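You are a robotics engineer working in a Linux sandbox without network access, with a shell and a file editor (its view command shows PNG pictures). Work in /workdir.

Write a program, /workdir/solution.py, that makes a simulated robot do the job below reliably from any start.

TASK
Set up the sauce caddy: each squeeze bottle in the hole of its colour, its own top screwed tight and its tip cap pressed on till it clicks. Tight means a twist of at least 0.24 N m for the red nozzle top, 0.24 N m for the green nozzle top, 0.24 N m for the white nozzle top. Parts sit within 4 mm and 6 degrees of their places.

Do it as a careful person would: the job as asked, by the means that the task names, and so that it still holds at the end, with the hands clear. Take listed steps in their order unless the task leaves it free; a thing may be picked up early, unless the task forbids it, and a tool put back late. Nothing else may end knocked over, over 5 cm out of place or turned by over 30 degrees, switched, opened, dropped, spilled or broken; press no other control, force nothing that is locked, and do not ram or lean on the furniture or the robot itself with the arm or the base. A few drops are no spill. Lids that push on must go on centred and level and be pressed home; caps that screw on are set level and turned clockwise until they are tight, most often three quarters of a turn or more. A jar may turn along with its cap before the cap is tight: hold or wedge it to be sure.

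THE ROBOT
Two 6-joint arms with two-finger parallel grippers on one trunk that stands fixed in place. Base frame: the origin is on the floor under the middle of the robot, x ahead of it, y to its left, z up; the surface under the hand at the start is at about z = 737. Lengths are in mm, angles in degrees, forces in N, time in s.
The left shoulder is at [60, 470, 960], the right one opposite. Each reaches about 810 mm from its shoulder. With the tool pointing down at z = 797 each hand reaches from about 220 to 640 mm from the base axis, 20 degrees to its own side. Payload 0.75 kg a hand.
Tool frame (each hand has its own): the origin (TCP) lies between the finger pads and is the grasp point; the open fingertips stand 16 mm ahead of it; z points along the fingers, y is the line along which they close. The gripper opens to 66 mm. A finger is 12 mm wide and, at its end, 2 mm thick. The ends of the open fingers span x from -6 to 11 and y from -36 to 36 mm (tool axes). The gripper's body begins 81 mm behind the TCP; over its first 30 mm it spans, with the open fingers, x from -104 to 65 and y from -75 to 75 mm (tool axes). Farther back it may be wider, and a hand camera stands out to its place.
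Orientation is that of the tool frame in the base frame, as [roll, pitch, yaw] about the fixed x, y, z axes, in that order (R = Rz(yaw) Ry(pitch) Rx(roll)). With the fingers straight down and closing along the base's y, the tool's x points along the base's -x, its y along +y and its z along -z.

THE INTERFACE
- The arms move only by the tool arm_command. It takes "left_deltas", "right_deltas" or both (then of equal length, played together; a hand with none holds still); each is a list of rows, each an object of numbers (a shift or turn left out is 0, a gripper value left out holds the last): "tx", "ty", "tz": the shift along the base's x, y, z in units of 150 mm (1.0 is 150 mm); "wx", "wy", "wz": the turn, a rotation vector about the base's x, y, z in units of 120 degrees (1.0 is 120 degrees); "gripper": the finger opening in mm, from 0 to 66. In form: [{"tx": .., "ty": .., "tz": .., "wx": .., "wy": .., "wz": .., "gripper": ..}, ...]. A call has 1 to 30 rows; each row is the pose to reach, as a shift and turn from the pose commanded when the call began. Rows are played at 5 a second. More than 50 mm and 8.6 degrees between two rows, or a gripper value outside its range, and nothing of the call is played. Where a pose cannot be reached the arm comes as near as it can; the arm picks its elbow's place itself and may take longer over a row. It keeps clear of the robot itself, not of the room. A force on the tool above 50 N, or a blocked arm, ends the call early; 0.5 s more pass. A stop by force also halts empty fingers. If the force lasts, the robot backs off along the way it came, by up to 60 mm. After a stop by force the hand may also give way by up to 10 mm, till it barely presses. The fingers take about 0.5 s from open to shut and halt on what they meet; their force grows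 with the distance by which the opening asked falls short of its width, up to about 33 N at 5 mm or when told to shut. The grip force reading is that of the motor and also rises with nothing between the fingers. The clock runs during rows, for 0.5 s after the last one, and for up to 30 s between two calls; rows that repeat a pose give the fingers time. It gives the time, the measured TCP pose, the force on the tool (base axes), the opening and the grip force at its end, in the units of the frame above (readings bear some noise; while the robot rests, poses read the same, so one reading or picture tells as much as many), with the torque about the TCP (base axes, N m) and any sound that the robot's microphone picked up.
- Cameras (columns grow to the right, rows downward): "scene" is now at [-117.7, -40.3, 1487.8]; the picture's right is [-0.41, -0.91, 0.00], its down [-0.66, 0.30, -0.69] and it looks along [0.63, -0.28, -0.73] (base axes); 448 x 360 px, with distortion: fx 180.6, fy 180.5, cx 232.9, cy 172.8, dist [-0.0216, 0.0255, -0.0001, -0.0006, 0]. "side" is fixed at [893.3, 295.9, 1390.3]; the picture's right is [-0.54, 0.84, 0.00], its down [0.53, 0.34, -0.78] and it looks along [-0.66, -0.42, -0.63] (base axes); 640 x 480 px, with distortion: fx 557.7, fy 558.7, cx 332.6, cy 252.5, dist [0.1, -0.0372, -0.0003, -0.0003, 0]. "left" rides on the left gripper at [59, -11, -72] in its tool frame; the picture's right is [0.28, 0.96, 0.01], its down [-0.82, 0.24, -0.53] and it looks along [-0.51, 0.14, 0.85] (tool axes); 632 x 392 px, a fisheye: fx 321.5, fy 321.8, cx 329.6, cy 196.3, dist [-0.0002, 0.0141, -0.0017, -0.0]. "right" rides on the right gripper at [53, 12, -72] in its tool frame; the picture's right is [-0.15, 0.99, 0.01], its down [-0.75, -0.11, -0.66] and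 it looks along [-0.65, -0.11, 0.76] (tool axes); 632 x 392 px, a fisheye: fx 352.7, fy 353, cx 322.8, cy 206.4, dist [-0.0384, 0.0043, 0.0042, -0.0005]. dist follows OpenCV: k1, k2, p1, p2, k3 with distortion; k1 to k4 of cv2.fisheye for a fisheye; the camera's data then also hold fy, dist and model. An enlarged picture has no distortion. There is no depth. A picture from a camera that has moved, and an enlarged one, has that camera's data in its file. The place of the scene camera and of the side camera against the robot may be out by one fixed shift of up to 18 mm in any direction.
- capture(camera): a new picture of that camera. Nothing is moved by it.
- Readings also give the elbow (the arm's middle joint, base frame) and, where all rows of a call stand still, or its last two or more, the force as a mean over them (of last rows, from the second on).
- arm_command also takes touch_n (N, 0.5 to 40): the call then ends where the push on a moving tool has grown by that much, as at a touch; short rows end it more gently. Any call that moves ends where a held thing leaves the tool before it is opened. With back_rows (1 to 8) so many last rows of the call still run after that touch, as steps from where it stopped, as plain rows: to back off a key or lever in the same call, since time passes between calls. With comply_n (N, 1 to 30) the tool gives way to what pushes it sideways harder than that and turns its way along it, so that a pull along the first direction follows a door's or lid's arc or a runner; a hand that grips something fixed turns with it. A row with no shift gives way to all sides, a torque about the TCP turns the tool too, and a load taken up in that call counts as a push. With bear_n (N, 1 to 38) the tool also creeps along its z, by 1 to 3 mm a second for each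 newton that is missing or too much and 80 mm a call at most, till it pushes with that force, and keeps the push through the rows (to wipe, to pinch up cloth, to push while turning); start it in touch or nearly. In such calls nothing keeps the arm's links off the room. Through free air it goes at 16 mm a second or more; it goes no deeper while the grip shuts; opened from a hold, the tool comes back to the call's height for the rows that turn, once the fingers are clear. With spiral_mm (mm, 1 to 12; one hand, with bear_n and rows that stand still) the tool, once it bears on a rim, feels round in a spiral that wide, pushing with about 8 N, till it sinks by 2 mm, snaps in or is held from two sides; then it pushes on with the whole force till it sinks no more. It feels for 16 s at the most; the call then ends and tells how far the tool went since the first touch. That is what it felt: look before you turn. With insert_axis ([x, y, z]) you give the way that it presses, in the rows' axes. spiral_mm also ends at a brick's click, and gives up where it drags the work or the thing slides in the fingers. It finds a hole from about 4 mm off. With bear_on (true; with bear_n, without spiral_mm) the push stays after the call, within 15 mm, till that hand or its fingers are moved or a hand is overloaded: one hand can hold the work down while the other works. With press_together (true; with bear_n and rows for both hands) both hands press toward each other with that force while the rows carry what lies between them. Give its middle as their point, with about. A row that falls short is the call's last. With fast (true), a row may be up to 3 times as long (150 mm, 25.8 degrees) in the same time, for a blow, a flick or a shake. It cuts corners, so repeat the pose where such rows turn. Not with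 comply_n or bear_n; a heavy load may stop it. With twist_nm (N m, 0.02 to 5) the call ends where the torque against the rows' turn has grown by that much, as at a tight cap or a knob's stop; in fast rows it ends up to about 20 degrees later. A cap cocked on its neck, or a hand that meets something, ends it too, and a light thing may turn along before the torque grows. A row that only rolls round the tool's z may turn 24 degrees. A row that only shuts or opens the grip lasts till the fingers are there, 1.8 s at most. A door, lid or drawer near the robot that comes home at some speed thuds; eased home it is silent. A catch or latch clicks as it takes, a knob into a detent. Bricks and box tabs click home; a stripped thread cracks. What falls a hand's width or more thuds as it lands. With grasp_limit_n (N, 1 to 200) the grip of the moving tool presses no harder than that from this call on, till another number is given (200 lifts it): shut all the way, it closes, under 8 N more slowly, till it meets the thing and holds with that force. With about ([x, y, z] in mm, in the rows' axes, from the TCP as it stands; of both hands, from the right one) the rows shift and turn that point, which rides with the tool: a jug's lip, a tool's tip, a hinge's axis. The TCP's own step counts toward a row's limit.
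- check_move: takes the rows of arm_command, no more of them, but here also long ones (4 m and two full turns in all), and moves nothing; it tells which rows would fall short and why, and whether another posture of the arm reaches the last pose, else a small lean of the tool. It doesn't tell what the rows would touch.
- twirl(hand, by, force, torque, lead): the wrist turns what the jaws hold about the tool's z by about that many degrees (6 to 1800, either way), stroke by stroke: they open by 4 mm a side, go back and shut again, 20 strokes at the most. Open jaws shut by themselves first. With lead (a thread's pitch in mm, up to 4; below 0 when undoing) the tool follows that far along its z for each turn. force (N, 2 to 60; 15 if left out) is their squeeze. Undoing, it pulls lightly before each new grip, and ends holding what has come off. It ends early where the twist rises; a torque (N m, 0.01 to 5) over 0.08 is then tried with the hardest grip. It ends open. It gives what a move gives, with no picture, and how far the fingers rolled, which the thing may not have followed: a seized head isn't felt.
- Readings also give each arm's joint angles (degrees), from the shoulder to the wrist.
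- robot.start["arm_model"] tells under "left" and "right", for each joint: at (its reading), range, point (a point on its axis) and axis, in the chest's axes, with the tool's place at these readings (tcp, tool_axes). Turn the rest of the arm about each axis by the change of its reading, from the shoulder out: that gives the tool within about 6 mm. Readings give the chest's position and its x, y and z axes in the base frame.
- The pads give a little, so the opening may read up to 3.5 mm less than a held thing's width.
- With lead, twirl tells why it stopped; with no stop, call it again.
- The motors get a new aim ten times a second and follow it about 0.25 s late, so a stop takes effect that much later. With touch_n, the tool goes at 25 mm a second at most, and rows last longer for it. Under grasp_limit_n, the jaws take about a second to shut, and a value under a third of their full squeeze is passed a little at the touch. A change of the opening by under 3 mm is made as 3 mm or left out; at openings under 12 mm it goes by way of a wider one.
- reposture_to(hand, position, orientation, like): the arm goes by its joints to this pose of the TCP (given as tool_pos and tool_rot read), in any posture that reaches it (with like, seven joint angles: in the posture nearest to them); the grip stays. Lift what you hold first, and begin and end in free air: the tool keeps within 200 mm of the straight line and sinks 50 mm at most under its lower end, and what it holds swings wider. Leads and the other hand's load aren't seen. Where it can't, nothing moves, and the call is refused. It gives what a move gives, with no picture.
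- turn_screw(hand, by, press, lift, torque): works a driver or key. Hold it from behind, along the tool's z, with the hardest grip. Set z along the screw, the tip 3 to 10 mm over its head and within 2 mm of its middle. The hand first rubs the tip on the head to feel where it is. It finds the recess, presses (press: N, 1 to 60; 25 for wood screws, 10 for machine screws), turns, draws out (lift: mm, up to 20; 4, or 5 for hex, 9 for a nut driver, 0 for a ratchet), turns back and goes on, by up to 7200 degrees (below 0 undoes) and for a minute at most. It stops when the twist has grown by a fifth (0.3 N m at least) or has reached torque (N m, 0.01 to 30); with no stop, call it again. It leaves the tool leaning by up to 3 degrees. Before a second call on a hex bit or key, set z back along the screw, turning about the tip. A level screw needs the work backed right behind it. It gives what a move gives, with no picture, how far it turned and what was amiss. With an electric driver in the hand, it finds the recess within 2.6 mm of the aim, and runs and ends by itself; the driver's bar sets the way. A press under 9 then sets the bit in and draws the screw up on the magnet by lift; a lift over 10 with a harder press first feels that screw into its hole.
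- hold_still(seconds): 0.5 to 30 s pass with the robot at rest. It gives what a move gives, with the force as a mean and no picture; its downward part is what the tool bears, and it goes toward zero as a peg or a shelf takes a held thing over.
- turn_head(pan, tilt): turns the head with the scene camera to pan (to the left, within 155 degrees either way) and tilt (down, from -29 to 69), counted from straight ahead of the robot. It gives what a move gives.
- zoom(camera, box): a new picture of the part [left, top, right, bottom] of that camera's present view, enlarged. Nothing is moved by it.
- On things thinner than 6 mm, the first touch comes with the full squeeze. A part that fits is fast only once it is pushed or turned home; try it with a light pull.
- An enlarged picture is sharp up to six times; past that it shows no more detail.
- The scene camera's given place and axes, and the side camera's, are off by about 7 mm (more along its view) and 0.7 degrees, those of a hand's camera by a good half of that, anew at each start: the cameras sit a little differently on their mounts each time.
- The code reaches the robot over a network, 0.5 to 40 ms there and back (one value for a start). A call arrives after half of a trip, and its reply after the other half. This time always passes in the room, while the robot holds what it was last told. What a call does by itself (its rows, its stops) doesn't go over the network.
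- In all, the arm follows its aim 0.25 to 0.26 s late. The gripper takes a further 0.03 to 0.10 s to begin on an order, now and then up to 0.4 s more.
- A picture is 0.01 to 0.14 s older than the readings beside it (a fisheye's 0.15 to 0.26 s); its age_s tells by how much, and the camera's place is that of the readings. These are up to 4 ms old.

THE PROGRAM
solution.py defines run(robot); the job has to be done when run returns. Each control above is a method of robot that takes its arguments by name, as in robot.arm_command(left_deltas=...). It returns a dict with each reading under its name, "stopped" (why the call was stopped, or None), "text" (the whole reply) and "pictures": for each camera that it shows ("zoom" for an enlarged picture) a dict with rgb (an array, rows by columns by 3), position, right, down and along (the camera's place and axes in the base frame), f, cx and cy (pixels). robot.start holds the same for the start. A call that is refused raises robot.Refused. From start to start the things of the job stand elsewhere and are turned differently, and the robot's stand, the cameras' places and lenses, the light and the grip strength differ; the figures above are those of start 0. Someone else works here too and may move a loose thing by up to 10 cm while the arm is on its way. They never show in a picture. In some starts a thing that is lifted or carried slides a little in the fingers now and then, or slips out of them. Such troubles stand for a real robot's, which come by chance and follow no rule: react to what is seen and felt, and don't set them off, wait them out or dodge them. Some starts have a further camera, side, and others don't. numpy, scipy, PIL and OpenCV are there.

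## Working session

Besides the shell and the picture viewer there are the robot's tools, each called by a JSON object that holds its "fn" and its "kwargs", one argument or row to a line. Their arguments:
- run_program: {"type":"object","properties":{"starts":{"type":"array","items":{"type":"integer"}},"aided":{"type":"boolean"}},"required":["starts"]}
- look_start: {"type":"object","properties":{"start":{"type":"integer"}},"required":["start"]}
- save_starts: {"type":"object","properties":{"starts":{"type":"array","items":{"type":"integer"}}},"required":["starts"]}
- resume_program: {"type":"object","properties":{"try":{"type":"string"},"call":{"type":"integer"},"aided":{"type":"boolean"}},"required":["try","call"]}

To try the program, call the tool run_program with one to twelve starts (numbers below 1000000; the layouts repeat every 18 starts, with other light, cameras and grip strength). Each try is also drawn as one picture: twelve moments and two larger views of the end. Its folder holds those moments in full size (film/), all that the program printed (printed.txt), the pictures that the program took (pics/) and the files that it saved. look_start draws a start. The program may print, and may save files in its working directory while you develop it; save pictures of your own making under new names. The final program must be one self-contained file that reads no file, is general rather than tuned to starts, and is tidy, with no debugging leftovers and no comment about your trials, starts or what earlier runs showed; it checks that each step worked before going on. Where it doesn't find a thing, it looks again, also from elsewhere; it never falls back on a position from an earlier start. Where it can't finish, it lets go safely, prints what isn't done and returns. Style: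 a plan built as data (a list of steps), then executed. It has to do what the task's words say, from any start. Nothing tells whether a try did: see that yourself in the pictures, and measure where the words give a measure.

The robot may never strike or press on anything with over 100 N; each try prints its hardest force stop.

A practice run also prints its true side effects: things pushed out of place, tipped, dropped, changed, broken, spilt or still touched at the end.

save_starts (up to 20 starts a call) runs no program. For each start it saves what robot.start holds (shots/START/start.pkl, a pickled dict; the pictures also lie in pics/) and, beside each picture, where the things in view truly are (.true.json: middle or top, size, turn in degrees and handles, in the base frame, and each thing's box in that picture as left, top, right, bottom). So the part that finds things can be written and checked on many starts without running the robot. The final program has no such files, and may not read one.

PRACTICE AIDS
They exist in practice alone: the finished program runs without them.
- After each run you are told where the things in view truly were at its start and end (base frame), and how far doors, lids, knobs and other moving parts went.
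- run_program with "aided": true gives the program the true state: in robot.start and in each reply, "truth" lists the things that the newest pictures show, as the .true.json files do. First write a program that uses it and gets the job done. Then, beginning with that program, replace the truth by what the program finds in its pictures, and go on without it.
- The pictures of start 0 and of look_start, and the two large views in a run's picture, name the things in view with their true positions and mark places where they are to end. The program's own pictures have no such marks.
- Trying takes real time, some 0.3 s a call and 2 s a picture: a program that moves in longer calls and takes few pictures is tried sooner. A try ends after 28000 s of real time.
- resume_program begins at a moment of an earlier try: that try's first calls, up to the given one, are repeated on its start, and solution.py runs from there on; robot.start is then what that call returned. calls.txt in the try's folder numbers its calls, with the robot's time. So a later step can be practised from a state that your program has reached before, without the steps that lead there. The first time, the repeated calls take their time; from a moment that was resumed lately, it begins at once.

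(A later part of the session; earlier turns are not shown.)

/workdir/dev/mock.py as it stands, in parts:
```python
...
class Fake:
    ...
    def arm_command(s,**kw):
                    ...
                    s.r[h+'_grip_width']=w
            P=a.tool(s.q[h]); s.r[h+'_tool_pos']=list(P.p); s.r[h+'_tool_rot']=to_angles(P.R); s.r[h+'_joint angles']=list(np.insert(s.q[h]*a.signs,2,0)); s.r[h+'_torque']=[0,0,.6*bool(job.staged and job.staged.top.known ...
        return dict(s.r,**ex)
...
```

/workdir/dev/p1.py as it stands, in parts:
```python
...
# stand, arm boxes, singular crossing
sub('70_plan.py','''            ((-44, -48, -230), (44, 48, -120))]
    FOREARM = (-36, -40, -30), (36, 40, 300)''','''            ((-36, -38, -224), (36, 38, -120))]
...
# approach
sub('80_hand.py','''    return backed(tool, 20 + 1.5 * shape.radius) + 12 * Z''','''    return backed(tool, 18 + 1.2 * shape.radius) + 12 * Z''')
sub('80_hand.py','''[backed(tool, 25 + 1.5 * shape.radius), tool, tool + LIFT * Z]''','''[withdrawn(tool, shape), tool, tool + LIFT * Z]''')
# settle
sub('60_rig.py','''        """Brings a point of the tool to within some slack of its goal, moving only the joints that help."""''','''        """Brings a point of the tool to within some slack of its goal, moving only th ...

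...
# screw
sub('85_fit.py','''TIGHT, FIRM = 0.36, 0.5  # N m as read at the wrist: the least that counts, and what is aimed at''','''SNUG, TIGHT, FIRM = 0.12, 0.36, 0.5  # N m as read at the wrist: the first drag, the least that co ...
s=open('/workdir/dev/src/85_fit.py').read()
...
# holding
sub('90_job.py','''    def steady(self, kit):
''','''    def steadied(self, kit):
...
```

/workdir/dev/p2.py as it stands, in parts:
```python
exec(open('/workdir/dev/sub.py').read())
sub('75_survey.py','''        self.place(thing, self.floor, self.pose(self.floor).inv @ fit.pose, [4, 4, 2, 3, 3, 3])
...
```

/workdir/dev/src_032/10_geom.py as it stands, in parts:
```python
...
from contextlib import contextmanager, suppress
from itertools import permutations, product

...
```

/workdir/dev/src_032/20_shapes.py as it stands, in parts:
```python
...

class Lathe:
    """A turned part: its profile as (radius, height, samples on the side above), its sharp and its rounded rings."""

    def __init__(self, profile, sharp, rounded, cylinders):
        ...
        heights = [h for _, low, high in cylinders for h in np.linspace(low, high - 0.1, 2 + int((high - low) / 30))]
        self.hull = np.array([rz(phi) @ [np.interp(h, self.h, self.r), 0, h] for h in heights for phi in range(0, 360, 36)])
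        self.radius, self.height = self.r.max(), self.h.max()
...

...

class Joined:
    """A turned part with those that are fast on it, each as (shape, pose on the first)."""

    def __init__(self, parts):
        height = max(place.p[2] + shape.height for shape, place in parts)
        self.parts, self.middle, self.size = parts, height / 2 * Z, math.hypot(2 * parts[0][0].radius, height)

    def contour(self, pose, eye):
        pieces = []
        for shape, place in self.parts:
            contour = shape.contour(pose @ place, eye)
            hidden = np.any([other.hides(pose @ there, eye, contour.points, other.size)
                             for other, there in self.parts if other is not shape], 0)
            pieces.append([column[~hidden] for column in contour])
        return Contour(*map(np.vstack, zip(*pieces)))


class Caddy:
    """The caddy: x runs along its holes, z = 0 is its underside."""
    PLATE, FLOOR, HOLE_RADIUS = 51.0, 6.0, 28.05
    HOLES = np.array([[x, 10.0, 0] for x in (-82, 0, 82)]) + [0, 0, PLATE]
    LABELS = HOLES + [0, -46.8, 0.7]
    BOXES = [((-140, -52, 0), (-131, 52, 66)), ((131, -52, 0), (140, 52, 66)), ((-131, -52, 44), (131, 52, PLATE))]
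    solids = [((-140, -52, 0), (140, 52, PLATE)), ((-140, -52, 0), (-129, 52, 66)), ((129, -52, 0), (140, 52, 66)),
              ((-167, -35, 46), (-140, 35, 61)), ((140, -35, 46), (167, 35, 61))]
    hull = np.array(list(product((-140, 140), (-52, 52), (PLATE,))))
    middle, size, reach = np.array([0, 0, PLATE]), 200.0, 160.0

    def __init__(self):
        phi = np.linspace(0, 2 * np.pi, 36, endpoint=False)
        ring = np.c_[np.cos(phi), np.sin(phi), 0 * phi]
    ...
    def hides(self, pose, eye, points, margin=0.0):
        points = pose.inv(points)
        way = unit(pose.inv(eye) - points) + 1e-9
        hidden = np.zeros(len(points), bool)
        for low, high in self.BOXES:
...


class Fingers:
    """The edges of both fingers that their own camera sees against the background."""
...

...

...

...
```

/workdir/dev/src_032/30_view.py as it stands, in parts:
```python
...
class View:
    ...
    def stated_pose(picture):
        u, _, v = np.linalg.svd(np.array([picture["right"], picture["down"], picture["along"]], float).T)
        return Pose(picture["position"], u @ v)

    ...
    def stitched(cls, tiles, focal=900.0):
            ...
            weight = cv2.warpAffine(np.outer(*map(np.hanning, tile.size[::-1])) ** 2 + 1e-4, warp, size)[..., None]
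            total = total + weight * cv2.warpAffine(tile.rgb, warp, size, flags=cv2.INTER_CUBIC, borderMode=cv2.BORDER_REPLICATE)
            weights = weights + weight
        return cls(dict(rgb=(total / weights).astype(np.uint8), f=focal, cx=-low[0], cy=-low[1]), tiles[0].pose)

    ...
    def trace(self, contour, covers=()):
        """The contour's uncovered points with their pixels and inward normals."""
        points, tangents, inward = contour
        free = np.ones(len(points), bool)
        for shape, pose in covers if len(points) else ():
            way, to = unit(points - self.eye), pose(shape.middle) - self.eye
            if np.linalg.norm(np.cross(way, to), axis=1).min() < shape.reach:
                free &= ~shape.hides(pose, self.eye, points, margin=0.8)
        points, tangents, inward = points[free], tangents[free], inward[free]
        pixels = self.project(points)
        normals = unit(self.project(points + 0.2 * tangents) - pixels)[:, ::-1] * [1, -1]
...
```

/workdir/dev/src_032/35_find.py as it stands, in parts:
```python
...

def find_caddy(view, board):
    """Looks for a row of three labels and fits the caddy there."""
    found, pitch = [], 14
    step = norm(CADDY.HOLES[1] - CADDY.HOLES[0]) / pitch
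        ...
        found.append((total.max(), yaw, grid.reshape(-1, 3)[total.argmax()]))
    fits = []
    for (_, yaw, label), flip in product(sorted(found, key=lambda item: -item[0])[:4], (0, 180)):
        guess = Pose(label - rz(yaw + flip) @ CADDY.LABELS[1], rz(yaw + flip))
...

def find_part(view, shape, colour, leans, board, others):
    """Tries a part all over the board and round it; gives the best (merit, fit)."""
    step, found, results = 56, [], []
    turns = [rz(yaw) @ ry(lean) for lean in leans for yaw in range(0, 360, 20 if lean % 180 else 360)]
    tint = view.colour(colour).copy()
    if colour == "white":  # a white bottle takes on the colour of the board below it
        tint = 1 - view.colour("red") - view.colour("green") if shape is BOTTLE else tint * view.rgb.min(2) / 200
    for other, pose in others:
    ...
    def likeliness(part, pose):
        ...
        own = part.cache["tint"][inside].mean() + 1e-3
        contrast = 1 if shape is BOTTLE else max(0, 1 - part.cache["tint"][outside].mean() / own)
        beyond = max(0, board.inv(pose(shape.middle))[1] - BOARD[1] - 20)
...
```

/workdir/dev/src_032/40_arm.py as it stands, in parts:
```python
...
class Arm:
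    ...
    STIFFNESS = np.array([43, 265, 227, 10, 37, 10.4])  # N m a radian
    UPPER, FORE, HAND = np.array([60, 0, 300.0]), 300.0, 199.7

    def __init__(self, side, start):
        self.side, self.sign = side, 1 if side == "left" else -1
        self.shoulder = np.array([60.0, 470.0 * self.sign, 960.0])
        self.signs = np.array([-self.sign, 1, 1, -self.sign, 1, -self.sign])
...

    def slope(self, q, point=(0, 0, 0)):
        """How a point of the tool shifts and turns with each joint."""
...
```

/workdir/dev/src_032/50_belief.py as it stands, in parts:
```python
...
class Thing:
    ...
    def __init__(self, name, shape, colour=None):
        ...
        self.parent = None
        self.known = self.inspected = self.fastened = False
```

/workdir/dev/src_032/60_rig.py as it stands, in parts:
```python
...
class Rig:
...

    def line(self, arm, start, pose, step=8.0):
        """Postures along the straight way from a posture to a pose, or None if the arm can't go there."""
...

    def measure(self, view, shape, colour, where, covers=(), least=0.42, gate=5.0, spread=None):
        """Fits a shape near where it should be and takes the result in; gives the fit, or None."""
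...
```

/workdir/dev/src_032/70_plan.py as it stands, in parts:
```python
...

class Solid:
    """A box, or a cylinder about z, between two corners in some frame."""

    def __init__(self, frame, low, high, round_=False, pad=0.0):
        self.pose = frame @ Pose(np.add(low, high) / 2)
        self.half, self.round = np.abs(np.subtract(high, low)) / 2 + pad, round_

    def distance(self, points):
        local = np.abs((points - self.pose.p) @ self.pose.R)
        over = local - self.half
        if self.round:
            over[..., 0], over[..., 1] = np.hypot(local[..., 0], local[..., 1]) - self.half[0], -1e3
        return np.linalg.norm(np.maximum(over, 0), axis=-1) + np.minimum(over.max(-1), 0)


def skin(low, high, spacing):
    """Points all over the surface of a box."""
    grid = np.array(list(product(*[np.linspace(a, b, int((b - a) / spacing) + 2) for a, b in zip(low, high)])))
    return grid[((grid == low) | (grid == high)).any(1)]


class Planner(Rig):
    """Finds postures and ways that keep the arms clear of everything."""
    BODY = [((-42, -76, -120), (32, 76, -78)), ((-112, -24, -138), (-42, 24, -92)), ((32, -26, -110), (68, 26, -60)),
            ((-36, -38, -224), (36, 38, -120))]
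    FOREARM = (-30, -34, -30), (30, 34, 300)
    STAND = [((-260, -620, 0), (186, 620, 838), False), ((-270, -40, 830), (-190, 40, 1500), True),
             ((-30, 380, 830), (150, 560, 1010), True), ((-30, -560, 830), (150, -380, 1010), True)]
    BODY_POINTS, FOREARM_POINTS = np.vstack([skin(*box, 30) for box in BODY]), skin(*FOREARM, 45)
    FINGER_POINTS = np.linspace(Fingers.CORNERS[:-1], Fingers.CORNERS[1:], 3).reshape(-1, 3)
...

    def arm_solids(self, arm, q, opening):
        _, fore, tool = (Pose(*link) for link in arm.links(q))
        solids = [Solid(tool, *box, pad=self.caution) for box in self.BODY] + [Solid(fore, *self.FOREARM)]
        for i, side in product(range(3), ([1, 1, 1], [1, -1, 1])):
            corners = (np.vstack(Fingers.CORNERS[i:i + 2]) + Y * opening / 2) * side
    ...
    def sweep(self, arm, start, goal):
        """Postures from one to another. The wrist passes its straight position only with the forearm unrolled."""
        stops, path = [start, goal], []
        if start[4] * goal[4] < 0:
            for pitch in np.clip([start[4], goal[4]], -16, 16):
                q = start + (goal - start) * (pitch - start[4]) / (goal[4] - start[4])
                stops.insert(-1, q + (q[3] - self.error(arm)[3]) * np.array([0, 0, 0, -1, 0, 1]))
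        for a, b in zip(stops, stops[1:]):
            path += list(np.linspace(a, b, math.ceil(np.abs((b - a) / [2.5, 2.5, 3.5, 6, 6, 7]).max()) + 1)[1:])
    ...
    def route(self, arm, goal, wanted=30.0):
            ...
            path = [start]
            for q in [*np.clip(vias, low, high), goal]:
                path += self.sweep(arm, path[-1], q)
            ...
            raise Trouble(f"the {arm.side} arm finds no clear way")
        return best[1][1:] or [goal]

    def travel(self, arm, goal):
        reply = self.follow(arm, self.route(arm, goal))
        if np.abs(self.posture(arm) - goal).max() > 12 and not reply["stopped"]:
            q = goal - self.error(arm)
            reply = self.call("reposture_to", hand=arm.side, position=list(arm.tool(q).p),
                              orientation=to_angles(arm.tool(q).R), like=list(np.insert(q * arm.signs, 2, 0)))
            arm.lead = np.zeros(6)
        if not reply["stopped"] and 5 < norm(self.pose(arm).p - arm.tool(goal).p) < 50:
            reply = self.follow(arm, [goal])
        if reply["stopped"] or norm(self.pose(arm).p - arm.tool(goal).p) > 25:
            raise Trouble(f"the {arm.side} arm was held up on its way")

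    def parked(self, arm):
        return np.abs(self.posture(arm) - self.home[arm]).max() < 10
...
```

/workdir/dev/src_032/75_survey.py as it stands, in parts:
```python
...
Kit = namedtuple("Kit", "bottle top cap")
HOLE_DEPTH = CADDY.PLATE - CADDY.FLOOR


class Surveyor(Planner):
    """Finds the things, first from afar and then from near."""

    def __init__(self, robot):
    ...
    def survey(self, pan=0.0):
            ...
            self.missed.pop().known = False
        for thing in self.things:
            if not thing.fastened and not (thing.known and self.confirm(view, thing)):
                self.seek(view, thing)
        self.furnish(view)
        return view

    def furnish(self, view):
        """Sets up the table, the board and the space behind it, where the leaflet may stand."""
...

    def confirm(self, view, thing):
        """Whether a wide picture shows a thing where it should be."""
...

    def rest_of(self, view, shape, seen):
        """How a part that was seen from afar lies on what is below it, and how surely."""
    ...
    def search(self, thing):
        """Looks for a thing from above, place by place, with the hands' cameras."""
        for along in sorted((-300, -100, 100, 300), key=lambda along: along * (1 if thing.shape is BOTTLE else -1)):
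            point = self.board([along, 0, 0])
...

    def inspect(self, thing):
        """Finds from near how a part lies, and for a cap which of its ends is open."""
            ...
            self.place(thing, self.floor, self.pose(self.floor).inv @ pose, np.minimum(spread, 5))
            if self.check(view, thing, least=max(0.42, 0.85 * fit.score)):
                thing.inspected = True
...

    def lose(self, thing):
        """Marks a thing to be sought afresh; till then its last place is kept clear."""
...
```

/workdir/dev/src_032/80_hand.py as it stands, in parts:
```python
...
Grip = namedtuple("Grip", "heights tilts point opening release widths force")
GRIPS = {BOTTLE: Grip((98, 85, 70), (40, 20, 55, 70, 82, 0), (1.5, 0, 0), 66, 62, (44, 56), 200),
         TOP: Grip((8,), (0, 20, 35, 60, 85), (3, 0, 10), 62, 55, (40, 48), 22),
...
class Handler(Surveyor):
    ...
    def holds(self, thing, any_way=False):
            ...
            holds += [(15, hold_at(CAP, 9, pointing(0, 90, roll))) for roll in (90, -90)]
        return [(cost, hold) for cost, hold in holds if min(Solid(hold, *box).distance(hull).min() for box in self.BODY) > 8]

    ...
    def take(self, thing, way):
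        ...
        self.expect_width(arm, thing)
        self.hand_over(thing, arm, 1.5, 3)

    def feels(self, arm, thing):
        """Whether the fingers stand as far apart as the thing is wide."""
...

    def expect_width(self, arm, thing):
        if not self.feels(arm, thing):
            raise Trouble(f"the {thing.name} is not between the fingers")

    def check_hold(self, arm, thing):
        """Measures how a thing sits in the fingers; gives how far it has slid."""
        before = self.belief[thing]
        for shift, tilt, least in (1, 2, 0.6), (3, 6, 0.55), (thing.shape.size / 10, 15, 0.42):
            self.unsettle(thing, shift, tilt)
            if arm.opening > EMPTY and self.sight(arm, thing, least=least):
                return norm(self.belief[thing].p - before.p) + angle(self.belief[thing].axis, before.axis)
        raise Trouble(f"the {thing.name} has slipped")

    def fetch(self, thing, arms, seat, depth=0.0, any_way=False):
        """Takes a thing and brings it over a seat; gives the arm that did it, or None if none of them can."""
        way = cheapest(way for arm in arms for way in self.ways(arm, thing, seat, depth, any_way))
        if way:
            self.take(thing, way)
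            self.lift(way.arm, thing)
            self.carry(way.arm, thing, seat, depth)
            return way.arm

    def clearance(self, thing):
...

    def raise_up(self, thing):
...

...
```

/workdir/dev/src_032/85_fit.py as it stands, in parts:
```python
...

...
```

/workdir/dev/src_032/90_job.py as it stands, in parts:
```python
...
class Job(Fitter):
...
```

```bash
cd /workdir && cat > /tmp/a.py <<'E'
exec(open('/workdir/dev/util.py').read())
for S in 8,9,12:
    L=load(32,S,False)
    for i,(n,kw,r) in enumerate(L):
        if n=='reposture_to':
            h=kw['hand']; print(S,i,rq(L[i-1][2]['state'],h),rq(r['state'],h),np.delete(kw['like'],2)*SG[h],r['time_s']-L[i-1][2]['state']['time_s'],np.subtract(r[h+'_tool_pos'],kw['position']),[l for l in r['text'].split('\n') if not l.startswith(('left','right','chest','head'))])
E
python3 /tmp/a.py; grep -c "travel ->" runs/032_start*/log.txt; cat dev/mock.py dev/mockall.sh
```

```text
8 671 [-53.5  45.2  94.4  62.4 -54.5 -55.1] [-50.2  50.9  95.5  58.3 -66.5 -28.2] [-49.96  50.61  95.51  58.06 -67.18 -28.01] 1.1000000000001364 [-2.43 -0.35 -4.34] ['time_s: 1193.4']
9 221 [ 61.1  14.1 135.5  52.9 -47.8 143.7] [ 62.   20.1 135.6  47.  -72.1 163.9] [ 62.2   20.01 135.69  46.82 -72.73 164.11] 1.3000000000000114 [ 0.97 -0.9  -2.13] ['time_s: 384.7']
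12 592 [-55.4  34.9  97.8  72.6  -3.5 -54.5] [-67.1  33.6  88.4  29.8  28.2 -35.9] [-67.06  30.97  87.73  29.58  28.31 -35.75] 1.8999999999999773 [ -2.94   7.23 -30.95] ['time_s: 1003.5']
runs/032_start1/log.txt:76
runs/032_start12/log.txt:67
runs/032_start14/log.txt:64
runs/032_start16/log.txt:46
runs/032_start17/log.txt:63
runs/032_start3/log.txt:71
runs/032_start4/log.txt:70
runs/032_start6/log.txt:79
runs/032_start8/log.txt:69
runs/032_start9/log.txt:74
"""kinematic dry run: python3 dev/mock.py START [flip] (no pictures; every sighting succeeds)"""
import sys,os,pickle,json,glob,numpy as np,time,types
s=int(sys.argv[1]); flip='flip' in sys.argv; verbose='v' in sys.argv
G={}
for _f in sorted(glob.glob('/workdir/dev/src/[1-9][0-9]_*.py')): exec(compile(open(_f).read(),_f,'exec'),G)
globals().update({k:v for k,v in G.items() if not k.startswith('__')})
np.set_printoptions(precision=0,suppress=True,linewidth=200)
st=pickle.load(open(f'/workdir/shots/{s}/start.pkl','rb')); T={}
for f in glob.glob(f'/workdir/shots/{s}/pics/*.true.json'):
    T.update({t['name']:t for t in json.load(open(f))['things'] if 'size' in t})
NAMES={BOTTLE:'%s squeeze bottle',TOP:'%s nozzle top',CAP:'%s tip cap'}
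J={}; rows_n=[0,0]
class Fake:
    class Refused(Exception): pass
    def __init__(s): s.start=st; s.r={k:v for k,v in st.items() if k not in('pictures','truth')}; s.r['text']=''; s.r['stopped']=None; s.arms={h:Arm(h,st) for h in('left','right')}; s.q={h:a.q for h,a in s.arms.items()}
    def arm_command(s,**kw):
        job=J['job']; ex={}; rows_n[1]+=1
        for h,a in s.arms.items():
            P0=a.tool(s.q[h]); last=np.zeros(6); rows=kw.get(h+'_deltas',[]); assert len(rows)<=30; rows_n[0]+=len(rows)
            for row in rows:
                d=np.array([row.get(k,0) for k in('tx','ty','tz','wx','wy','wz')])*np.repeat([150,120],3); g=P0.nudged(last).gap(P0.nudged(d)); last=d
                assert norm(g[:3])<=50 and (norm(g[3:])<=8.6 or norm(g[:3])<1e-3 and norm(g[3:])<24),g
                q=a.nearest(P0.nudged(d),s.q[h],0); s.q[h]=s.q[h] if q is None else q
                if 'gripper' in row:
                    w=row['gripper']; assert 0<=w<=66,w
                    if w==0: t=min(job.things[1:],key=lambda t:norm(job.middle(t)+(20*job.pose(t).axis if t.shape is BOTTLE else 0)-P0.p)); w=2*t.shape.radius-2
                    s.r[h+'_grip_width']=w
            P=a.tool(s.q[h]); s.r[h+'_tool_pos']=list(P.p); s.r[h+'_tool_rot']=to_angles(P.R); s.r[h+'_joint angles']=list(np.insert(s.q[h]*a.signs,2,0)); s.r[h+'_torque']=[0,0,.6*bool(job.staged and job.staged.top.known and job.belief[job.staged.top].p[2]<121)]
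        return dict(s.r,**ex)
    def __getattr__(s,n): return lambda **kw: dict(s.r,pictures={'zoom':st['pictures']['scene']})
Arm.softness=lambda s,q:(np.zeros(6),np.zeros(6)); Arm.strain=lambda s,q,f:np.zeros(6)
Rig.sight=Rig.sight_fingers=Surveyor.confirm=Rig.check=lambda s,*a,**k:True
Surveyor.panorama=lambda s,*a:types.SimpleNamespace(arm=None)
b=T['yellow drying board']; G['find_board']=lambda v,h:Pose(np.array(b['centre'])+[0,0,5],rz(b['yaw']))
def push(s,arm,most,enough): s.clicks+=1; return 16
Fitter.push=push
def seek(s,view,thing):
    t=T.get('wooden sauce caddy' if thing is s.caddy else NAMES[thing.shape]%thing.colour)
    if t is None: print('  missing',thing.name); t=dict(centre=[300,-330,b['centre'][2]+5+(7 if thing.shape is CAP else 23.5)],yaw=0,size=[0,0,47])
    R=rz(t['yaw']+180*flip)@ry(90) if thing.shape is CAP else rz(t['yaw']); P=Pose(np.array(t['centre'],float)-R@([0,0,33] if thing is s.caddy else thing.shape.middle),R)
    if thing is s.caddy: s.holes=dict(zip(COLOURS,CADDY.HOLES))
    elif t.get('tilt',0) in(0,90): P=resting(thing.shape,R,support(s.board,P(thing.shape.middle)))
    s.place(thing,s.floor,s.pose(s.floor).inv@P,[1]*6); return True
Surveyor.seek=seek
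Rig.picture=lambda s,*a:None; Surveyor.rest_of=lambda s,v,sh,p:(p,[1]*6)
G['locate']=lambda view,shape,colour,pose,*a:Fit(pose,.8,None)
_init=Job.__init__
def init(s,r): _init(s,r); J['job']=s; s.belief.values[s.floor]=Pose([440,0,b['centre'][2]+5])
Job.__init__=init
out=[]
def P(*a):
    m=' '.join(map(str,a))
    if verbose: print('%5.0f'%(time.process_time()-t0),m)
    elif m.startswith(('trouble','not done','all three')): out.append(m)
G['print']=P
def wrap_(cls,name,fmt):
    f=getattr(cls,name)
    def g(s,*a,**k):
        m=fmt(s,*a,**k)
        if verbose: print('        ',name,m)
        elif name=='shift': out.append('shift '+m)
        return f(s,*a,**k)
    setattr(cls,name,g)
wrap_(Handler,'take',lambda s,t,w:'%s %s c%.0f q%s tilt %.0f'%(t.name,w.arm.side,w.cost,w.postures[1],angle(w.arm.tool(w.postures[1]).axis,-Z)))
wrap_(Handler,'shift',lambda s,t,w:t.name); wrap_(Handler,'let_go',lambda s,t,p:'%s at %s q%s'%(t.name,s.pose(t).p,t.parent.q))
import collections
why=collections.Counter(); _st=Job.workable
def steadying(s,kit,pose,h):
    line=[0]
    def tr(f,e,a):
        if f.f_code is not _st.__code__: return None
        def loc(f,e,a):
            if e=='return': line[0]=(f.f_lineno,getattr(f.f_locals.get('part'),'name',''))
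            return loc
        return loc
    if 'why' in sys.argv: sys.settrace(tr)
    r=_st(s,kit,pose,h); sys.settrace(None)
    if 'why' in sys.argv: print('      steadying',pose.p,bool(r),line[0])
    return r
Job.workable=steadying
if verbose or 'quick' in sys.argv: G['PATIENCE']=2
if os.environ.get('HOOK'): exec(open(os.environ['HOOK']).read())
t0=time.process_time(); G['run'](Fake()); print(s,'flip'*flip,'cpu %.0fs'%(time.process_time()-t0),'robot %.0fs'%(rows_n[0]*.2+rows_n[1]*.5),'calls',rows_n[1],'|',' | '.join(out))
#!/bin/bash
export OMP_NUM_THREADS=1 OPENBLAS_NUM_THREADS=1
for s in ${STARTS:-0 1 2 3 4 5 6 7 8 9 10 11 12 13 14 15 16 17}; do echo $s; done | xargs -P2 -I{} sh -c "python3 /workdir/dev/mock.py {} quick $* 2>&1 | tail -1 | cut -c1-420"
```

```bash
cd /workdir && cat > /tmp/e.py <<'E'
exec(open('/workdir/dev/sub.py').read())
sub('10_geom.py','from itertools import permutations, product','from itertools import groupby, permutations, product')
# shapes
sub('20_shapes.py','''class Lathe:
''','''class Solid:
    """A box, or a cylinder about z, between two corners in some frame."""
    middle = np.zeros(3)

    def __init__(self, frame, low, high, round_=False, pad=0.0):
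        self.pose = frame @ Pose(np.add(low, high) / 2)
        self.half, self.round = np.abs(np.subtract(high, low)) / 2 + pad, round_
        self.reach = norm(self.half)

    def distance(self, points):
        local = np.abs((points - self.pose.p) @ self.pose.R)
        over = local - self.half
        if self.round:
            over[..., 0], over[..., 1] = np.hypot(local[..., 0], local[..., 1]) - self.half[0], -1e3
        return np.linalg.norm(np.maximum(over, 0), axis=-1) + np.minimum(over.max(-1), 0)

    def hides(self, pose, eye, points, margin=0.0):
        points = pose.inv(points)
        way = unit(pose.inv(eye) - points) + 1e-9
        a, b = (-self.half - margin - points) / way, (self.half + margin - points) / way
        return np.maximum(np.minimum(a, b).max(1), 0) < np.maximum(a, b).min(1)


class Lathe:
''')
s=open('/workdir/dev/src/70_plan.py').read(); a=s.index('class Solid:'); b=s.index('def skin(')
open('/workdir/dev/src/70_plan.py','w').write(s[:a]+s[b:])
sub('20_shapes.py','''        self.hull = np.array([rz(phi) @ [np.interp(h, self.h, self.r), 0, h] for h in heights for phi in range(0, 360, 36)])''',
'''        self.hull = np.vstack([rz(np.arange(0, 360, 36)) @ [np.interp(h, self.h, self.r), 0, h] for h in heights])''')
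s=open('/workdir/dev/src/20_shapes.py').read(); a=s.index('class Joined:'); b=s.index('class Caddy:')
s=s[:a]+'''class Joined:
    """Shapes that are seen as one, each with its pose on the first. But for its contour it is like the first."""

    def __init__(self, parts):
        self.parts = parts
        self.reach = max(norm(place(shape.middle) - self.middle) + shape.reach for shape, place in parts)
        self.size = parts[0][0].size * self.reach / parts[0][0].reach

    def __getattr__(self, name):
        return getattr(self.parts[0][0], name)

    def contour(self, pose, eye):
        pieces = []
        for shape, place in self.parts:
            contour = shape.contour(pose @ place, eye)
            others = [(other, pose @ there) for other, there in self.parts if there is not place]
            pieces.append([column[uncovered(contour.points, eye, others, -0.12)] for column in contour])
        return Contour(*map(np.vstack, zip(*pieces)))


def uncovered(points, eye, covers, margin):
    """Which points are hidden by none of the covers, each a (shape, pose)."""
    free, way = np.ones(len(points), bool), unit(points - eye)
    for shape, pose in covers:
        if (np.linalg.norm(np.cross(way, pose(shape.middle) - eye), axis=1) < shape.reach).any():
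            free &= ~shape.hides(pose, eye, points, margin=margin)
    return free


'''+s[b:]
s=s.replace('''            pieces.append([column[uncovered(contour.points, eye, others, -0.12)] for column in contour])
''','''            free = uncovered(contour.points, eye, others, -0.12)
            pieces.append([column[free] for column in contour])
''')
s=s.replace('''    BOXES = [((-140, -52, 0), (-131, 52, 66)), ((131, -52, 0), (140, 52, 66)), ((-131, -52, 44), (131, 52, PLATE))]
''','''    BOARDS = [Solid(Pose(), *corners, pad=-0.7) for corners in (
        ((-140, -52, 0), (-131, 52, 66)), ((131, -52, 0), (140, 52, 66)), ((-131, -52, 44), (131, 52, PLATE)))]
''')
a=s.index('        points = pose.inv(points)\n        way = unit(pose.inv(eye) - points) + 1e-9\n        hidden'); b=s.index('class Fingers:')
s=s[:a]+'''        return np.any([board.hides(pose @ board.pose, eye, points, margin) for board in self.BOARDS], 0)


'''+s[b:]
open('/workdir/dev/src/20_shapes.py','w').write(s)
sub('30_view.py','''        points, tangents, inward = contour
        free = np.ones(len(points), bool)
        for shape, pose in covers if len(points) else ():
            way, to = unit(points - self.eye), pose(shape.middle) - self.eye
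            if np.linalg.norm(np.cross(way, to), axis=1).min() < shape.reach:
                free &= ~shape.hides(pose, self.eye, points, margin=0.8)
        points, tangents, inward = points[free], tangents[free], inward[free]
''','''        free = uncovered(contour.points, self.eye, covers, 0.8)
        points, tangents, inward = (column[free] for column in contour)
''')
sub('30_view.py','''            total = total + weight * cv2.warpAffine(tile.rgb, warp, size, flags=cv2.INTER_CUBIC, borderMode=cv2.BORDER_REPLICATE)
            weights = weights + weight
''','''            rgb = cv2.warpAffine(tile.rgb, warp, size, flags=cv2.INTER_CUBIC, borderMode=cv2.BORDER_REPLICATE)
            total, weights = total + weight * rgb, weights + weight
''')
# travel
sub('60_rig.py','''    def line(self, arm, start''','''    def swivel(self, arm, posture):
        """Goes to a near posture joint by joint, as the wrist must to pass its straight position."""
        before, aim = arm.q, arm.aims([posture - self.error(arm)])[-1]
        self.call("reposture_to", hand=arm.side, position=list(arm.tool(aim).p), orientation=to_angles(arm.tool(aim).R),
                  like=list(np.insert(aim * arm.signs, 2, 0)))
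        arm.note_move(before, aim)

    def line(self, arm, start''')
sub('70_plan.py','''        """Postures from one to another. The wrist passes its straight position only with the forearm unrolled."""
        stops, path = [start, goal], []
        if start[4] * goal[4] < 0:
            for pitch in np.clip([start[4], goal[4]], -16, 16):
                q = start + (goal - start) * (pitch - start[4]) / (goal[4] - start[4])
                stops.insert(-1, q + (q[3] - self.error(arm)[3]) * np.array([0, 0, 0, -1, 0, 1]))
''','''        """Postures from one to another. While the wrist passes its straight position, the other joints rest."""
        stops, path = [start, goal], []
        if start[4] * goal[4] < 0:
            straight = start + (goal - start) * start[4] / (start[4] - goal[4])
            stops[1:1] = [bent(straight, q[4]) for q in stops]
''')
sub('70_plan.py','''class Planner(Rig):''','''def bent(q, side):
    """A posture with its wrist well off the straight position, to one side."""
    return np.r_[q[:4], math.copysign(max(abs(q[4]), 17.9), side), q[5]]


class Planner(Rig):''')
sub('70_plan.py','''            for q in [*np.clip(vias, low, high), goal]:''','''            for q in [bent(via, via[4]) for via in np.clip(vias, low, high)] + [goal]:''')
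sub('70_plan.py','''        return best[1][1:] or [goal]''','''        return best[1]''')
s=open('/workdir/dev/src/70_plan.py').read(); a=s.index('    def travel('); b=s.index('    def parked(')
s=s[:a]+'''    def travel(self, arm, goal):
        for i, (_, piece) in enumerate(groupby(self.route(arm, goal), lambda q: q[4] > 0)):
            piece = [q for q in piece if abs(q[4]) > 10]
            if i:
                self.swivel(arm, piece[0])
            if piece and (self.follow(arm, piece)["stopped"] or np.abs(self.posture(arm) - piece[-1]).max() > 20):
                raise Trouble(f"the {arm.side} arm was held up on its way")
        if norm(self.pose(arm).p - arm.tool(goal).p) > 5:
            self.follow(arm, [goal])

'''+s[b:]
s=s.replace('''    FOREARM = (-30, -34, -30), (30, 34, 300)
''','''    UPPER_ARM, FOREARM = ((-35, -45, 0), (90, 45, 330)), ((-30, -34, -30), (30, 34, 300))
''').replace('''    def arm_solids(self, arm, q, opening):
        _, fore, tool = (Pose(*link) for link in arm.links(q))
        solids = [Solid(tool, *box, pad=self.caution) for box in self.BODY] + [Solid(fore, *self.FOREARM)]
''','''    def bulk(self, arm, q, pad):
        """An arm without its fingers."""
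        upper, fore, tool = (Pose(*link) for link in arm.links(q))
        boxes = [(upper, self.UPPER_ARM), (fore, self.FOREARM)] + [(tool, box) for box in self.BODY]
        return [Solid(link, *box, pad=pad) for link, box in boxes]

    def arm_solids(self, arm, q, opening):
        solids = self.bulk(arm, q, self.caution)
''')
open('/workdir/dev/src/70_plan.py','w').write(s)
E
python3 /tmp/e.py; grep -n "covers(" dev/src/[1-9]*.py dev/src/dbg*.py
```

```text
dev/src/60_rig.py:247:    def covers(self, thing):
dev/src/60_rig.py:257:        covers = [(shape, frame @ pose) for shape, pose in self.covers(thing)]
dev/src/60_rig.py:263:        return self.measure(view, self.figure(thing), thing.colour, lambda: self.pose(thing), self.covers(thing),
dev/src/75_survey.py:160:        fit = max((locate(view, thing.shape, thing.colour, pose, doubt, self.covers(thing), turns)
```

```bash
cd /workdir && cat > /tmp/e.py <<'E'
exec(open('/workdir/dev/sub.py').read())
def cut(f,a,b,new):
    p='/workdir/dev/src/'+f; s=open(p).read(); i=s.index(a); j=s.index(b,i) if b else len(s); open(p,'w').write(s[:i]+new+s[j:])
cut('70_plan.py','    def bulk(','        for i, side in product(range(3)','''    def arm_solids(self, arm, q, opening):
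        solids, tool = arm.bulk(q, self.caution), arm.tool(q)
''')
cut('70_plan.py','    BODY = [','    STAND = ','')
sub('70_plan.py','np.vstack([skin(*box, 30) for box in BODY]), skin(*FOREARM, 45)','np.vstack([skin(*box, 30) for box in Arm.BODY]), skin(*Arm.FOREARM, 45)')
sub('40_arm.py','''300.0, 199.7
''','''300.0, 199.7
    UPPER_ARM, FOREARM = ((-35, -45, 0), (90, 45, 330)), ((-30, -34, -30), (30, 34, 300))
    BODY = [((-42, -76, -120), (32, 76, -78)), ((-112, -24, -138), (-42, 24, -92)), ((32, -26, -110), (68, 26, -60)),
            ((-36, -38, -224), (36, 38, -120))]
''')
sub('40_arm.py','''    def slope(self''','''    def bulk(self, q, pad):
        """The arm without its fingers, as solids."""
        upper, fore, tool = (Pose(*link) for link in self.links(q))
        boxes = [(upper, self.UPPER_ARM), (fore, self.FOREARM)] + [(tool, box) for box in self.BODY]
        return [Solid(link, *box, pad=pad) for link, box in boxes]

    def slope(self''')
sub('60_rig.py','''    def covers(self, thing):
        """What may hide a part of a thing."""
        others = [other for other in self.things if other.known and other not in self.whole(thing)]
        return [(other.shape, self.pose(other)) for other in others] \\
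            + [(Fingers(arm.opening), self.pose(arm)) for arm in self.arms]
''','''    def covers(self, thing, seen_by):
        """What may hide a part of a thing from an arm's camera, or from the scene camera."""
        covers = [(other.shape, self.pose(other)) for other in self.things
                  if other.known and other not in self.whole(thing)]
        for arm in self.arms:
            covers.append((Fingers(arm.opening), self.pose(arm)))
            covers += [(solid, solid.pose) for solid in arm.bulk(self.posture(arm), 8) if not seen_by]
        return covers
''')
sub('60_rig.py','in self.covers(thing)]','in self.covers(thing, arm)]')
sub('60_rig.py','''        return self.measure(view, self.figure(thing), thing.colour, lambda: self.pose(thing), self.covers(thing),
                            **options)''','''        return self.measure(view, self.figure(thing), thing.colour, lambda: self.pose(thing),
                            self.covers(thing, view.arm), **options)''')
sub('60_rig.py','least=0.42, gate=5.0','least=0.47, gate=5.0')
sub('50_belief.py','''        self.known = self.inspected = self.fastened = False
''','''        self.known = self.inspected = self.fastened = False
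        self.clarity, self.losses = 0.0, 0  # how well the scene camera shows it; how often it was missed
''')
with open('/workdir/dev/sub.py','a') as f: f.write('''def cut(f,a,b,new):
    p='/workdir/dev/src/'+f; s=open(p).read(); i=s.index(a); j=s.index(b,i) if b else len(s); open(p,'w').write(s[:i]+new+s[j:])
''')
E
python3 /tmp/e.py; ls dev/*.py | tr '\n' ' '
```

```text
dev/a1.py dev/a10.py dev/a2.py dev/a3.py dev/a4.py dev/a5.py dev/a6.py dev/a7.py dev/a8.py dev/a9.py dev/c1.py dev/c2.py dev/c3.py dev/c4.py dev/c5.py dev/cad0.py dev/ck.py dev/e1.py dev/e10.py dev/e11.py dev/e12.py dev/e13.py dev/e14.py dev/e15.py dev/e16.py dev/e17.py dev/e2.py dev/e3.py dev/e4.py dev/e5.py dev/e6.py dev/e7.py dev/e8.py dev/e9.py dev/f1.py dev/fing.py dev/fing2.py dev/fing3.py dev/geo.py dev/h_map.py dev/lay.py dev/lay2.py dev/mock.py dev/mont.py dev/mounts.py dev/p1.py dev/p2.py dev/pnp.py dev/replay.py dev/s1.py dev/s2.py dev/s3.py dev/sub.py dev/t1.py dev/t2.py dev/t3.py dev/t4.py dev/t5.py dev/t6.py dev/t7.py dev/t_stand.py dev/t_stand2.py dev/util.py dev/xlib.py 
```

```bash
cd /workdir && cat > /tmp/e.py <<'E'
exec(open('/workdir/dev/sub.py').read())
sub('35_find.py','''def find_caddy(view, board):
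    """Looks for a row of three labels and fits the caddy there."""
''','''def label_rows(view, board):
    """Poses of the caddy where something looks like its row of three labels."""
''')
cut('35_find.py','    fits = []\n    for (_, yaw, label)','def find_part','''    return [Pose(label - rz(yaw + flip) @ CADDY.LABELS[1], rz(yaw + flip))
            for (_, yaw, label), flip in product(sorted(found, key=lambda item: -item[0])[:4], (0, 180))]


def find_caddy(view, shape, board, last):
    """The best fit of the caddy, with what stands in it, at its labels or round its last pose."""
    guesses = label_rows(view, board)
    part = last and view.part(last(CADDY.middle), 330)
    if part:
        away = unit((last.p - view.eye) * [1, 1, 0])
        poses = [last.turned(rz(yaw), last.p) + far * away for yaw in range(-30, 31, 3) for far in range(-90, 91, 30)]
        guesses += [pose + (view.on_plane(view.project(pose.p), last.p[2]) - pose.p)
                    for _, pose in match(part, shape, None, poses, 100)]
    parts = [(view.part(guess(CADDY.middle), 200), guess) for guess in guesses]
    doubt, turns = np.diag([25, 25, 100, 0.3, 0.3, 9]), rz([0, -2, 2, -4, 4])
    return max((locate(part, shape, None, guess, doubt, turns=turns) for part, guess in parts if part),
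               key=lambda fit: fit.score, default=Fit(None, 0, None))


''')
sub('35_find.py','''    step, found, results = 56, [], []
''','''    step, found, results, bottle = 56, [], [], shape.height == BOTTLE.height
''')
sub('35_find.py','if shape is BOTTLE else tint','if bottle else tint')
sub('35_find.py','contrast = 1 if shape is BOTTLE else','contrast = 1 if bottle else')

cut('75_survey.py','        for thing in self.things:\n            if not thing.fastened','    def furnish','''        for thing in self.things:
            if not thing.fastened and not (thing.known and self.confirm(view, thing)):
                self.seek(view, thing, SURE if thing.known or thing.losses > 1 else LIKELY)
        self.furnish(view)

''')
sub('75_survey.py','''HOLE_DEPTH = CADDY.PLATE - CADDY.FLOOR
''','''HOLE_DEPTH = CADDY.PLATE - CADDY.FLOOR
LIKELY, SURE = 0.22, 0.45  # merits of a find
# heights on its base: where a part meets it, where it rests and where it is home; how near it must be set
Joint = namedtuple("Joint", "mouth rest home slack")
JOINTS = {TOP: Joint(132.0, 125.5, 119.5, 0.8), CAP: Joint(47.0, 37.2, 35.7, 0.5)}
''')
cut('85_fit.py','# heights on the base','PITCH, STROKE','')
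cut('75_survey.py','    def confirm(','    def rest_of','''    def confirm(self, view, thing, **options):
        """Whether a wide picture shows a thing where it should be."""
        view.pose = self.camera(view.arm)
        part = view.part(self.middle(thing), self.figure(thing).reach + 40)
        self.unsettle(thing, [1, 1, 0.1], [0.1, 0.1, 0.5])
        fit = part and self.check(part, thing, **options)
        if fit and not view.arm:
            thing.clarity = fit.score * (fit.score > SURE)
        return fit

    def spot(self, view, thing, pose):
        """How well a wide picture shows a thing at a pose; None if it would be mostly hidden there."""
        shape, covers = self.figure(thing), self.covers(thing, view.arm)
        part, contour = view.part(pose(shape.middle), shape.reach + 20), shape.contour(pose, view.eye)
        if part and part.shows(part.trace(contour, covers)[1]).sum() > max(45, 0.55 * len(contour.points)):
            return locate(part, shape, thing.colour, pose, np.diag([9, 9, 9, 2, 2, 2]), covers).score

    def watch(self):
        """Makes sure with the scene camera that nothing has been moved."""
        views, gone = [], []
        for thing in self.things:
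            if thing.clarity and thing.parent in (self.floor, self.caddy) and self.caddy not in gone:
                hull = self.pose(thing)(thing.shape.hull)
                views += [view for view in views if view.shows(view.project(hull), 10).all()][:1] \\
                    or [self.picture(None, self.middle(thing), 240)]
                if (self.spot(views[-1], thing, self.pose(thing)) or 1) < 0.68 * thing.clarity:
                    gone.append(thing)
        if gone:
            self.lose(*gone)

    def travel(self, arm, goal):
        super().travel(arm, goal)
        self.watch()

    def seats(self, part):
        """Where else than on the board a part may be, as (parent, pose on it)."""
        kit = self.kits[part.colour]
        if part is kit.bottle:
            return [(self.caddy, Pose(hole - HOLE_DEPTH * Z)) for hole in CADDY.HOLES]
        return [(kit[kit.index(part) - 1], Pose(JOINTS[part.shape].rest * Z))]

    def seek(self, view, thing, least):
        """Looks for a thing all over a wide picture, and takes a find of more than the least merit; gives the merit."""
        view.pose = self.camera(view.arm)
        merit, parent, pose, spread = self.find_caddy(view) if thing is self.caddy else self.find_part(view, thing)
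        if merit > least:
            pose, thing.inspected = self.pose(parent).inv @ pose, False
            self.place(thing, parent, pose, spread)
            if not self.confirm(view, thing, least=0.3, spread=4):
                self.place(thing, parent, pose, np.minimum(spread, [8, 8, 8, 20, 20, 20]))
        return merit

    def find_caddy(self, view):
        """The best find of the caddy, as (merit, parent, pose, spread)."""
        parts = [(part.shape, self.relative(part, self.caddy)) for part in self.things[1:]
                 if part.known and self.carried(part, self.caddy)]
        fit = find_caddy(view, Joined([(CADDY, Pose())] + parts), self.board, self.holes and self.pose(self.caddy))
        if fit.score < 0.52:
            return 0, None, None, None
        self.holes = self.holes or dict(zip(label_colours(view, fit.pose), CADDY.HOLES))
        middle = view.on_plane(view.project(fit.pose(CADDY.middle)), self.board.p[2] + CADDY.PLATE)
        pose = Pose(middle - CADDY.middle, rz(heading(fit.pose.R[:, 0])))
        return fit.score, self.floor, pose, [40, 40, 0.5, 0.1, 0.1, 4]

    def find_part(self, view, part):
        """The best find of a part, on a seat or lying about, as (merit, parent, pose, spread)."""
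        finds = [(0, None, None, None)]
        for base, seat in self.seats(part):
            pose = base.known and self.pose(base) @ seat
            score = pose and self.spot(view, part, pose)
            if score and score > 0.52 and view.sample(view.colour(part.colour), pose(part.shape.hull)).mean() > 0.2:
                finds.append((score - 0.07, base, pose, [1] * 6))
        others = [(other.shape, self.pose(other)) for other in self.things
                  if other.known and not self.carried(other, part) and (other.shape, part.shape) != (CADDY, BOTTLE)]
        for leans in RESTS[part.shape]:
            merit, fit = find_part(view, self.figure(part), part.colour, leans, self.board, others)
            finds += [(merit, self.floor, *self.rest_of(view, part.shape, fit.pose))] if fit else []
            if merit > (0.5 if part.shape is BOTTLE else 0.35):
                break
        return max(finds, key=lambda find: find[0])

''')
cut('75_survey.py','        for along in sorted((-300','    def inspect','''        merit = LIKELY
        for along in sorted((-300, -100, 100, 300), reverse=thing.shape is not BOTTLE):
            point = self.board([along, 0, 0])
            arm = self.nearest_arm(point)
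            self.make_room(arm)
            if self.face(arm, point, (330, 380), (0, -30, 30), (0, 180), 45):
                merit = max(merit, self.seek(self.picture(arm), thing, merit))
            if merit > SURE:
                break
        if not thing.known:
            raise Trouble(f"the {thing.name} is nowhere to be seen")

''')
sub('75_survey.py','self.covers(thing), turns)','self.covers(thing, arm), turns)')
sub('75_survey.py','least=max(0.42, 0.85 * fit.score)','least=max(0.47, 0.85 * fit.score)')
cut('75_survey.py','    def lose(',None,'''    def miss(self, thing):
        """Marks a thing to be sought afresh; till then its last place is kept clear."""
        thing = self.kits[thing.colour].bottle if thing.fastened else thing
        thing.clarity, thing.losses = 0.0, thing.losses + 1
        self.missed.add(thing)

    def lose(self, *things):
        for thing in things:
            self.miss(thing)
        raise Trouble(f"the {things[0].name} is not where it should be")
''')
# hand
sub('80_hand.py','(44, 56), 200)','(45.5, 56), 200)')
sub('80_hand.py','for box in self.BODY) > 8]','for box in Arm.BODY) > 8]')
sub('80_hand.py','''        self.hand_over(thing, arm, 1.5, 3)
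''','''        self.hand_over(thing, arm, 1.5, 3)
        thing.losses = 0
''')
cut('80_hand.py','    def feels(','    def fetch(','''    def expect_width(self, arm, thing):
        least, most = GRIPS[thing.shape].widths
        if not least < arm.opening < most:
            raise Trouble(f"the {thing.name} is not rightly between the fingers")

    def check_hold(self, arm, thing):
        """Measures how a thing sits in the fingers; gives how far it has slid."""
        before = self.belief[thing]
        self.unsettle(thing, 1, 2)
        if arm.opening < EMPTY or not (self.sight(arm, thing, least=0.58) or self.find_slid(arm, thing)):
            raise Trouble(f"the {thing.name} has slipped")
        self.expect_width(arm, thing)
        return norm(self.belief[thing].p - before.p) + angle(self.belief[thing].axis, before.axis)

    def find_slid(self, arm, thing):
        """Measures a held thing that may have slid down or swung."""
        shape, covers = self.figure(thing), self.covers(thing, arm)
        view = self.picture(arm, self.middle(thing), shape.reach + 20)

        def score(drop):
            return locate(view, shape, thing.colour, self.pose(thing) + -drop * Z, 16 * np.eye(6), covers).score

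        drop = max(np.arange(0, shape.height / 2, 10), key=lambda drop: score(drop) - 0.05 * (drop > 0))
        self.belief.nudge(thing, np.r_[-drop * Z @ self.pose(arm).R, 0, 0, 0])
        for shift, tilt, least in (3, 6, 0.55), (thing.shape.size / 10, 15, 0.45):
            self.unsettle(thing, shift, tilt)
            if self.check(view, thing, least=least):
                return True
        return False

''')
sub('80_hand.py','''        self.glide(arm, self.carrying(thing, seat.p + 6 * Z, seat.axis))
''','''        self.glide(arm, self.carrying(thing, seat.p + 5 * Z, seat.axis), step=5)
        if self.pose(thing).p[2] > seat.p[2] + 11:
            raise Trouble(f"something lies under the {thing.name}")
''')
sub('80_hand.py','''        room = np.min([Solid(self.pose(other), *solid).distance(points + 10 * Z) for other in self.things
                       if other.known and not self.carried(other, thing) for solid in other.shape.solids], 0)
''','''        room = np.min([Solid(self.pose(other), *solid, pad=80 * (other in self.missed)).distance(points + 10 * Z)
                       for other in self.things if other.known and not self.carried(other, thing)
                       for solid in other.shape.solids], 0)
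''')
sub('80_hand.py','return self.missed.add(thing)','return self.miss(thing)')
sub('80_hand.py','lambda point: norm(point - self.middle(thing)) / 20)[:60]','lambda point: abs(norm((point - self.middle(thing))[:2]) - 80) / 8)[:60]')
sub('90_job.py','''        if self.caddy in self.missed:
            self.seek(self.panorama(), self.caddy)
''','''        view = self.missed and self.panorama()
        for thing in self.things:
            if thing in self.missed and self.seek(view, thing, SURE) > SURE:
                self.missed.remove(thing)
''')
E
python3 /tmp/e.py; grep -n "self.feels\|\.seek(" dev/src/[1-9]*.py
```

```text
dev/src/75_survey.py:55:                self.seek(view, thing, SURE if thing.known or thing.losses > 1 else LIKELY)
dev/src/75_survey.py:196:                merit = max(merit, self.seek(self.picture(arm), thing, merit))
dev/src/90_job.py:165:            if thing in self.missed and self.seek(view, thing, SURE) > SURE:
```

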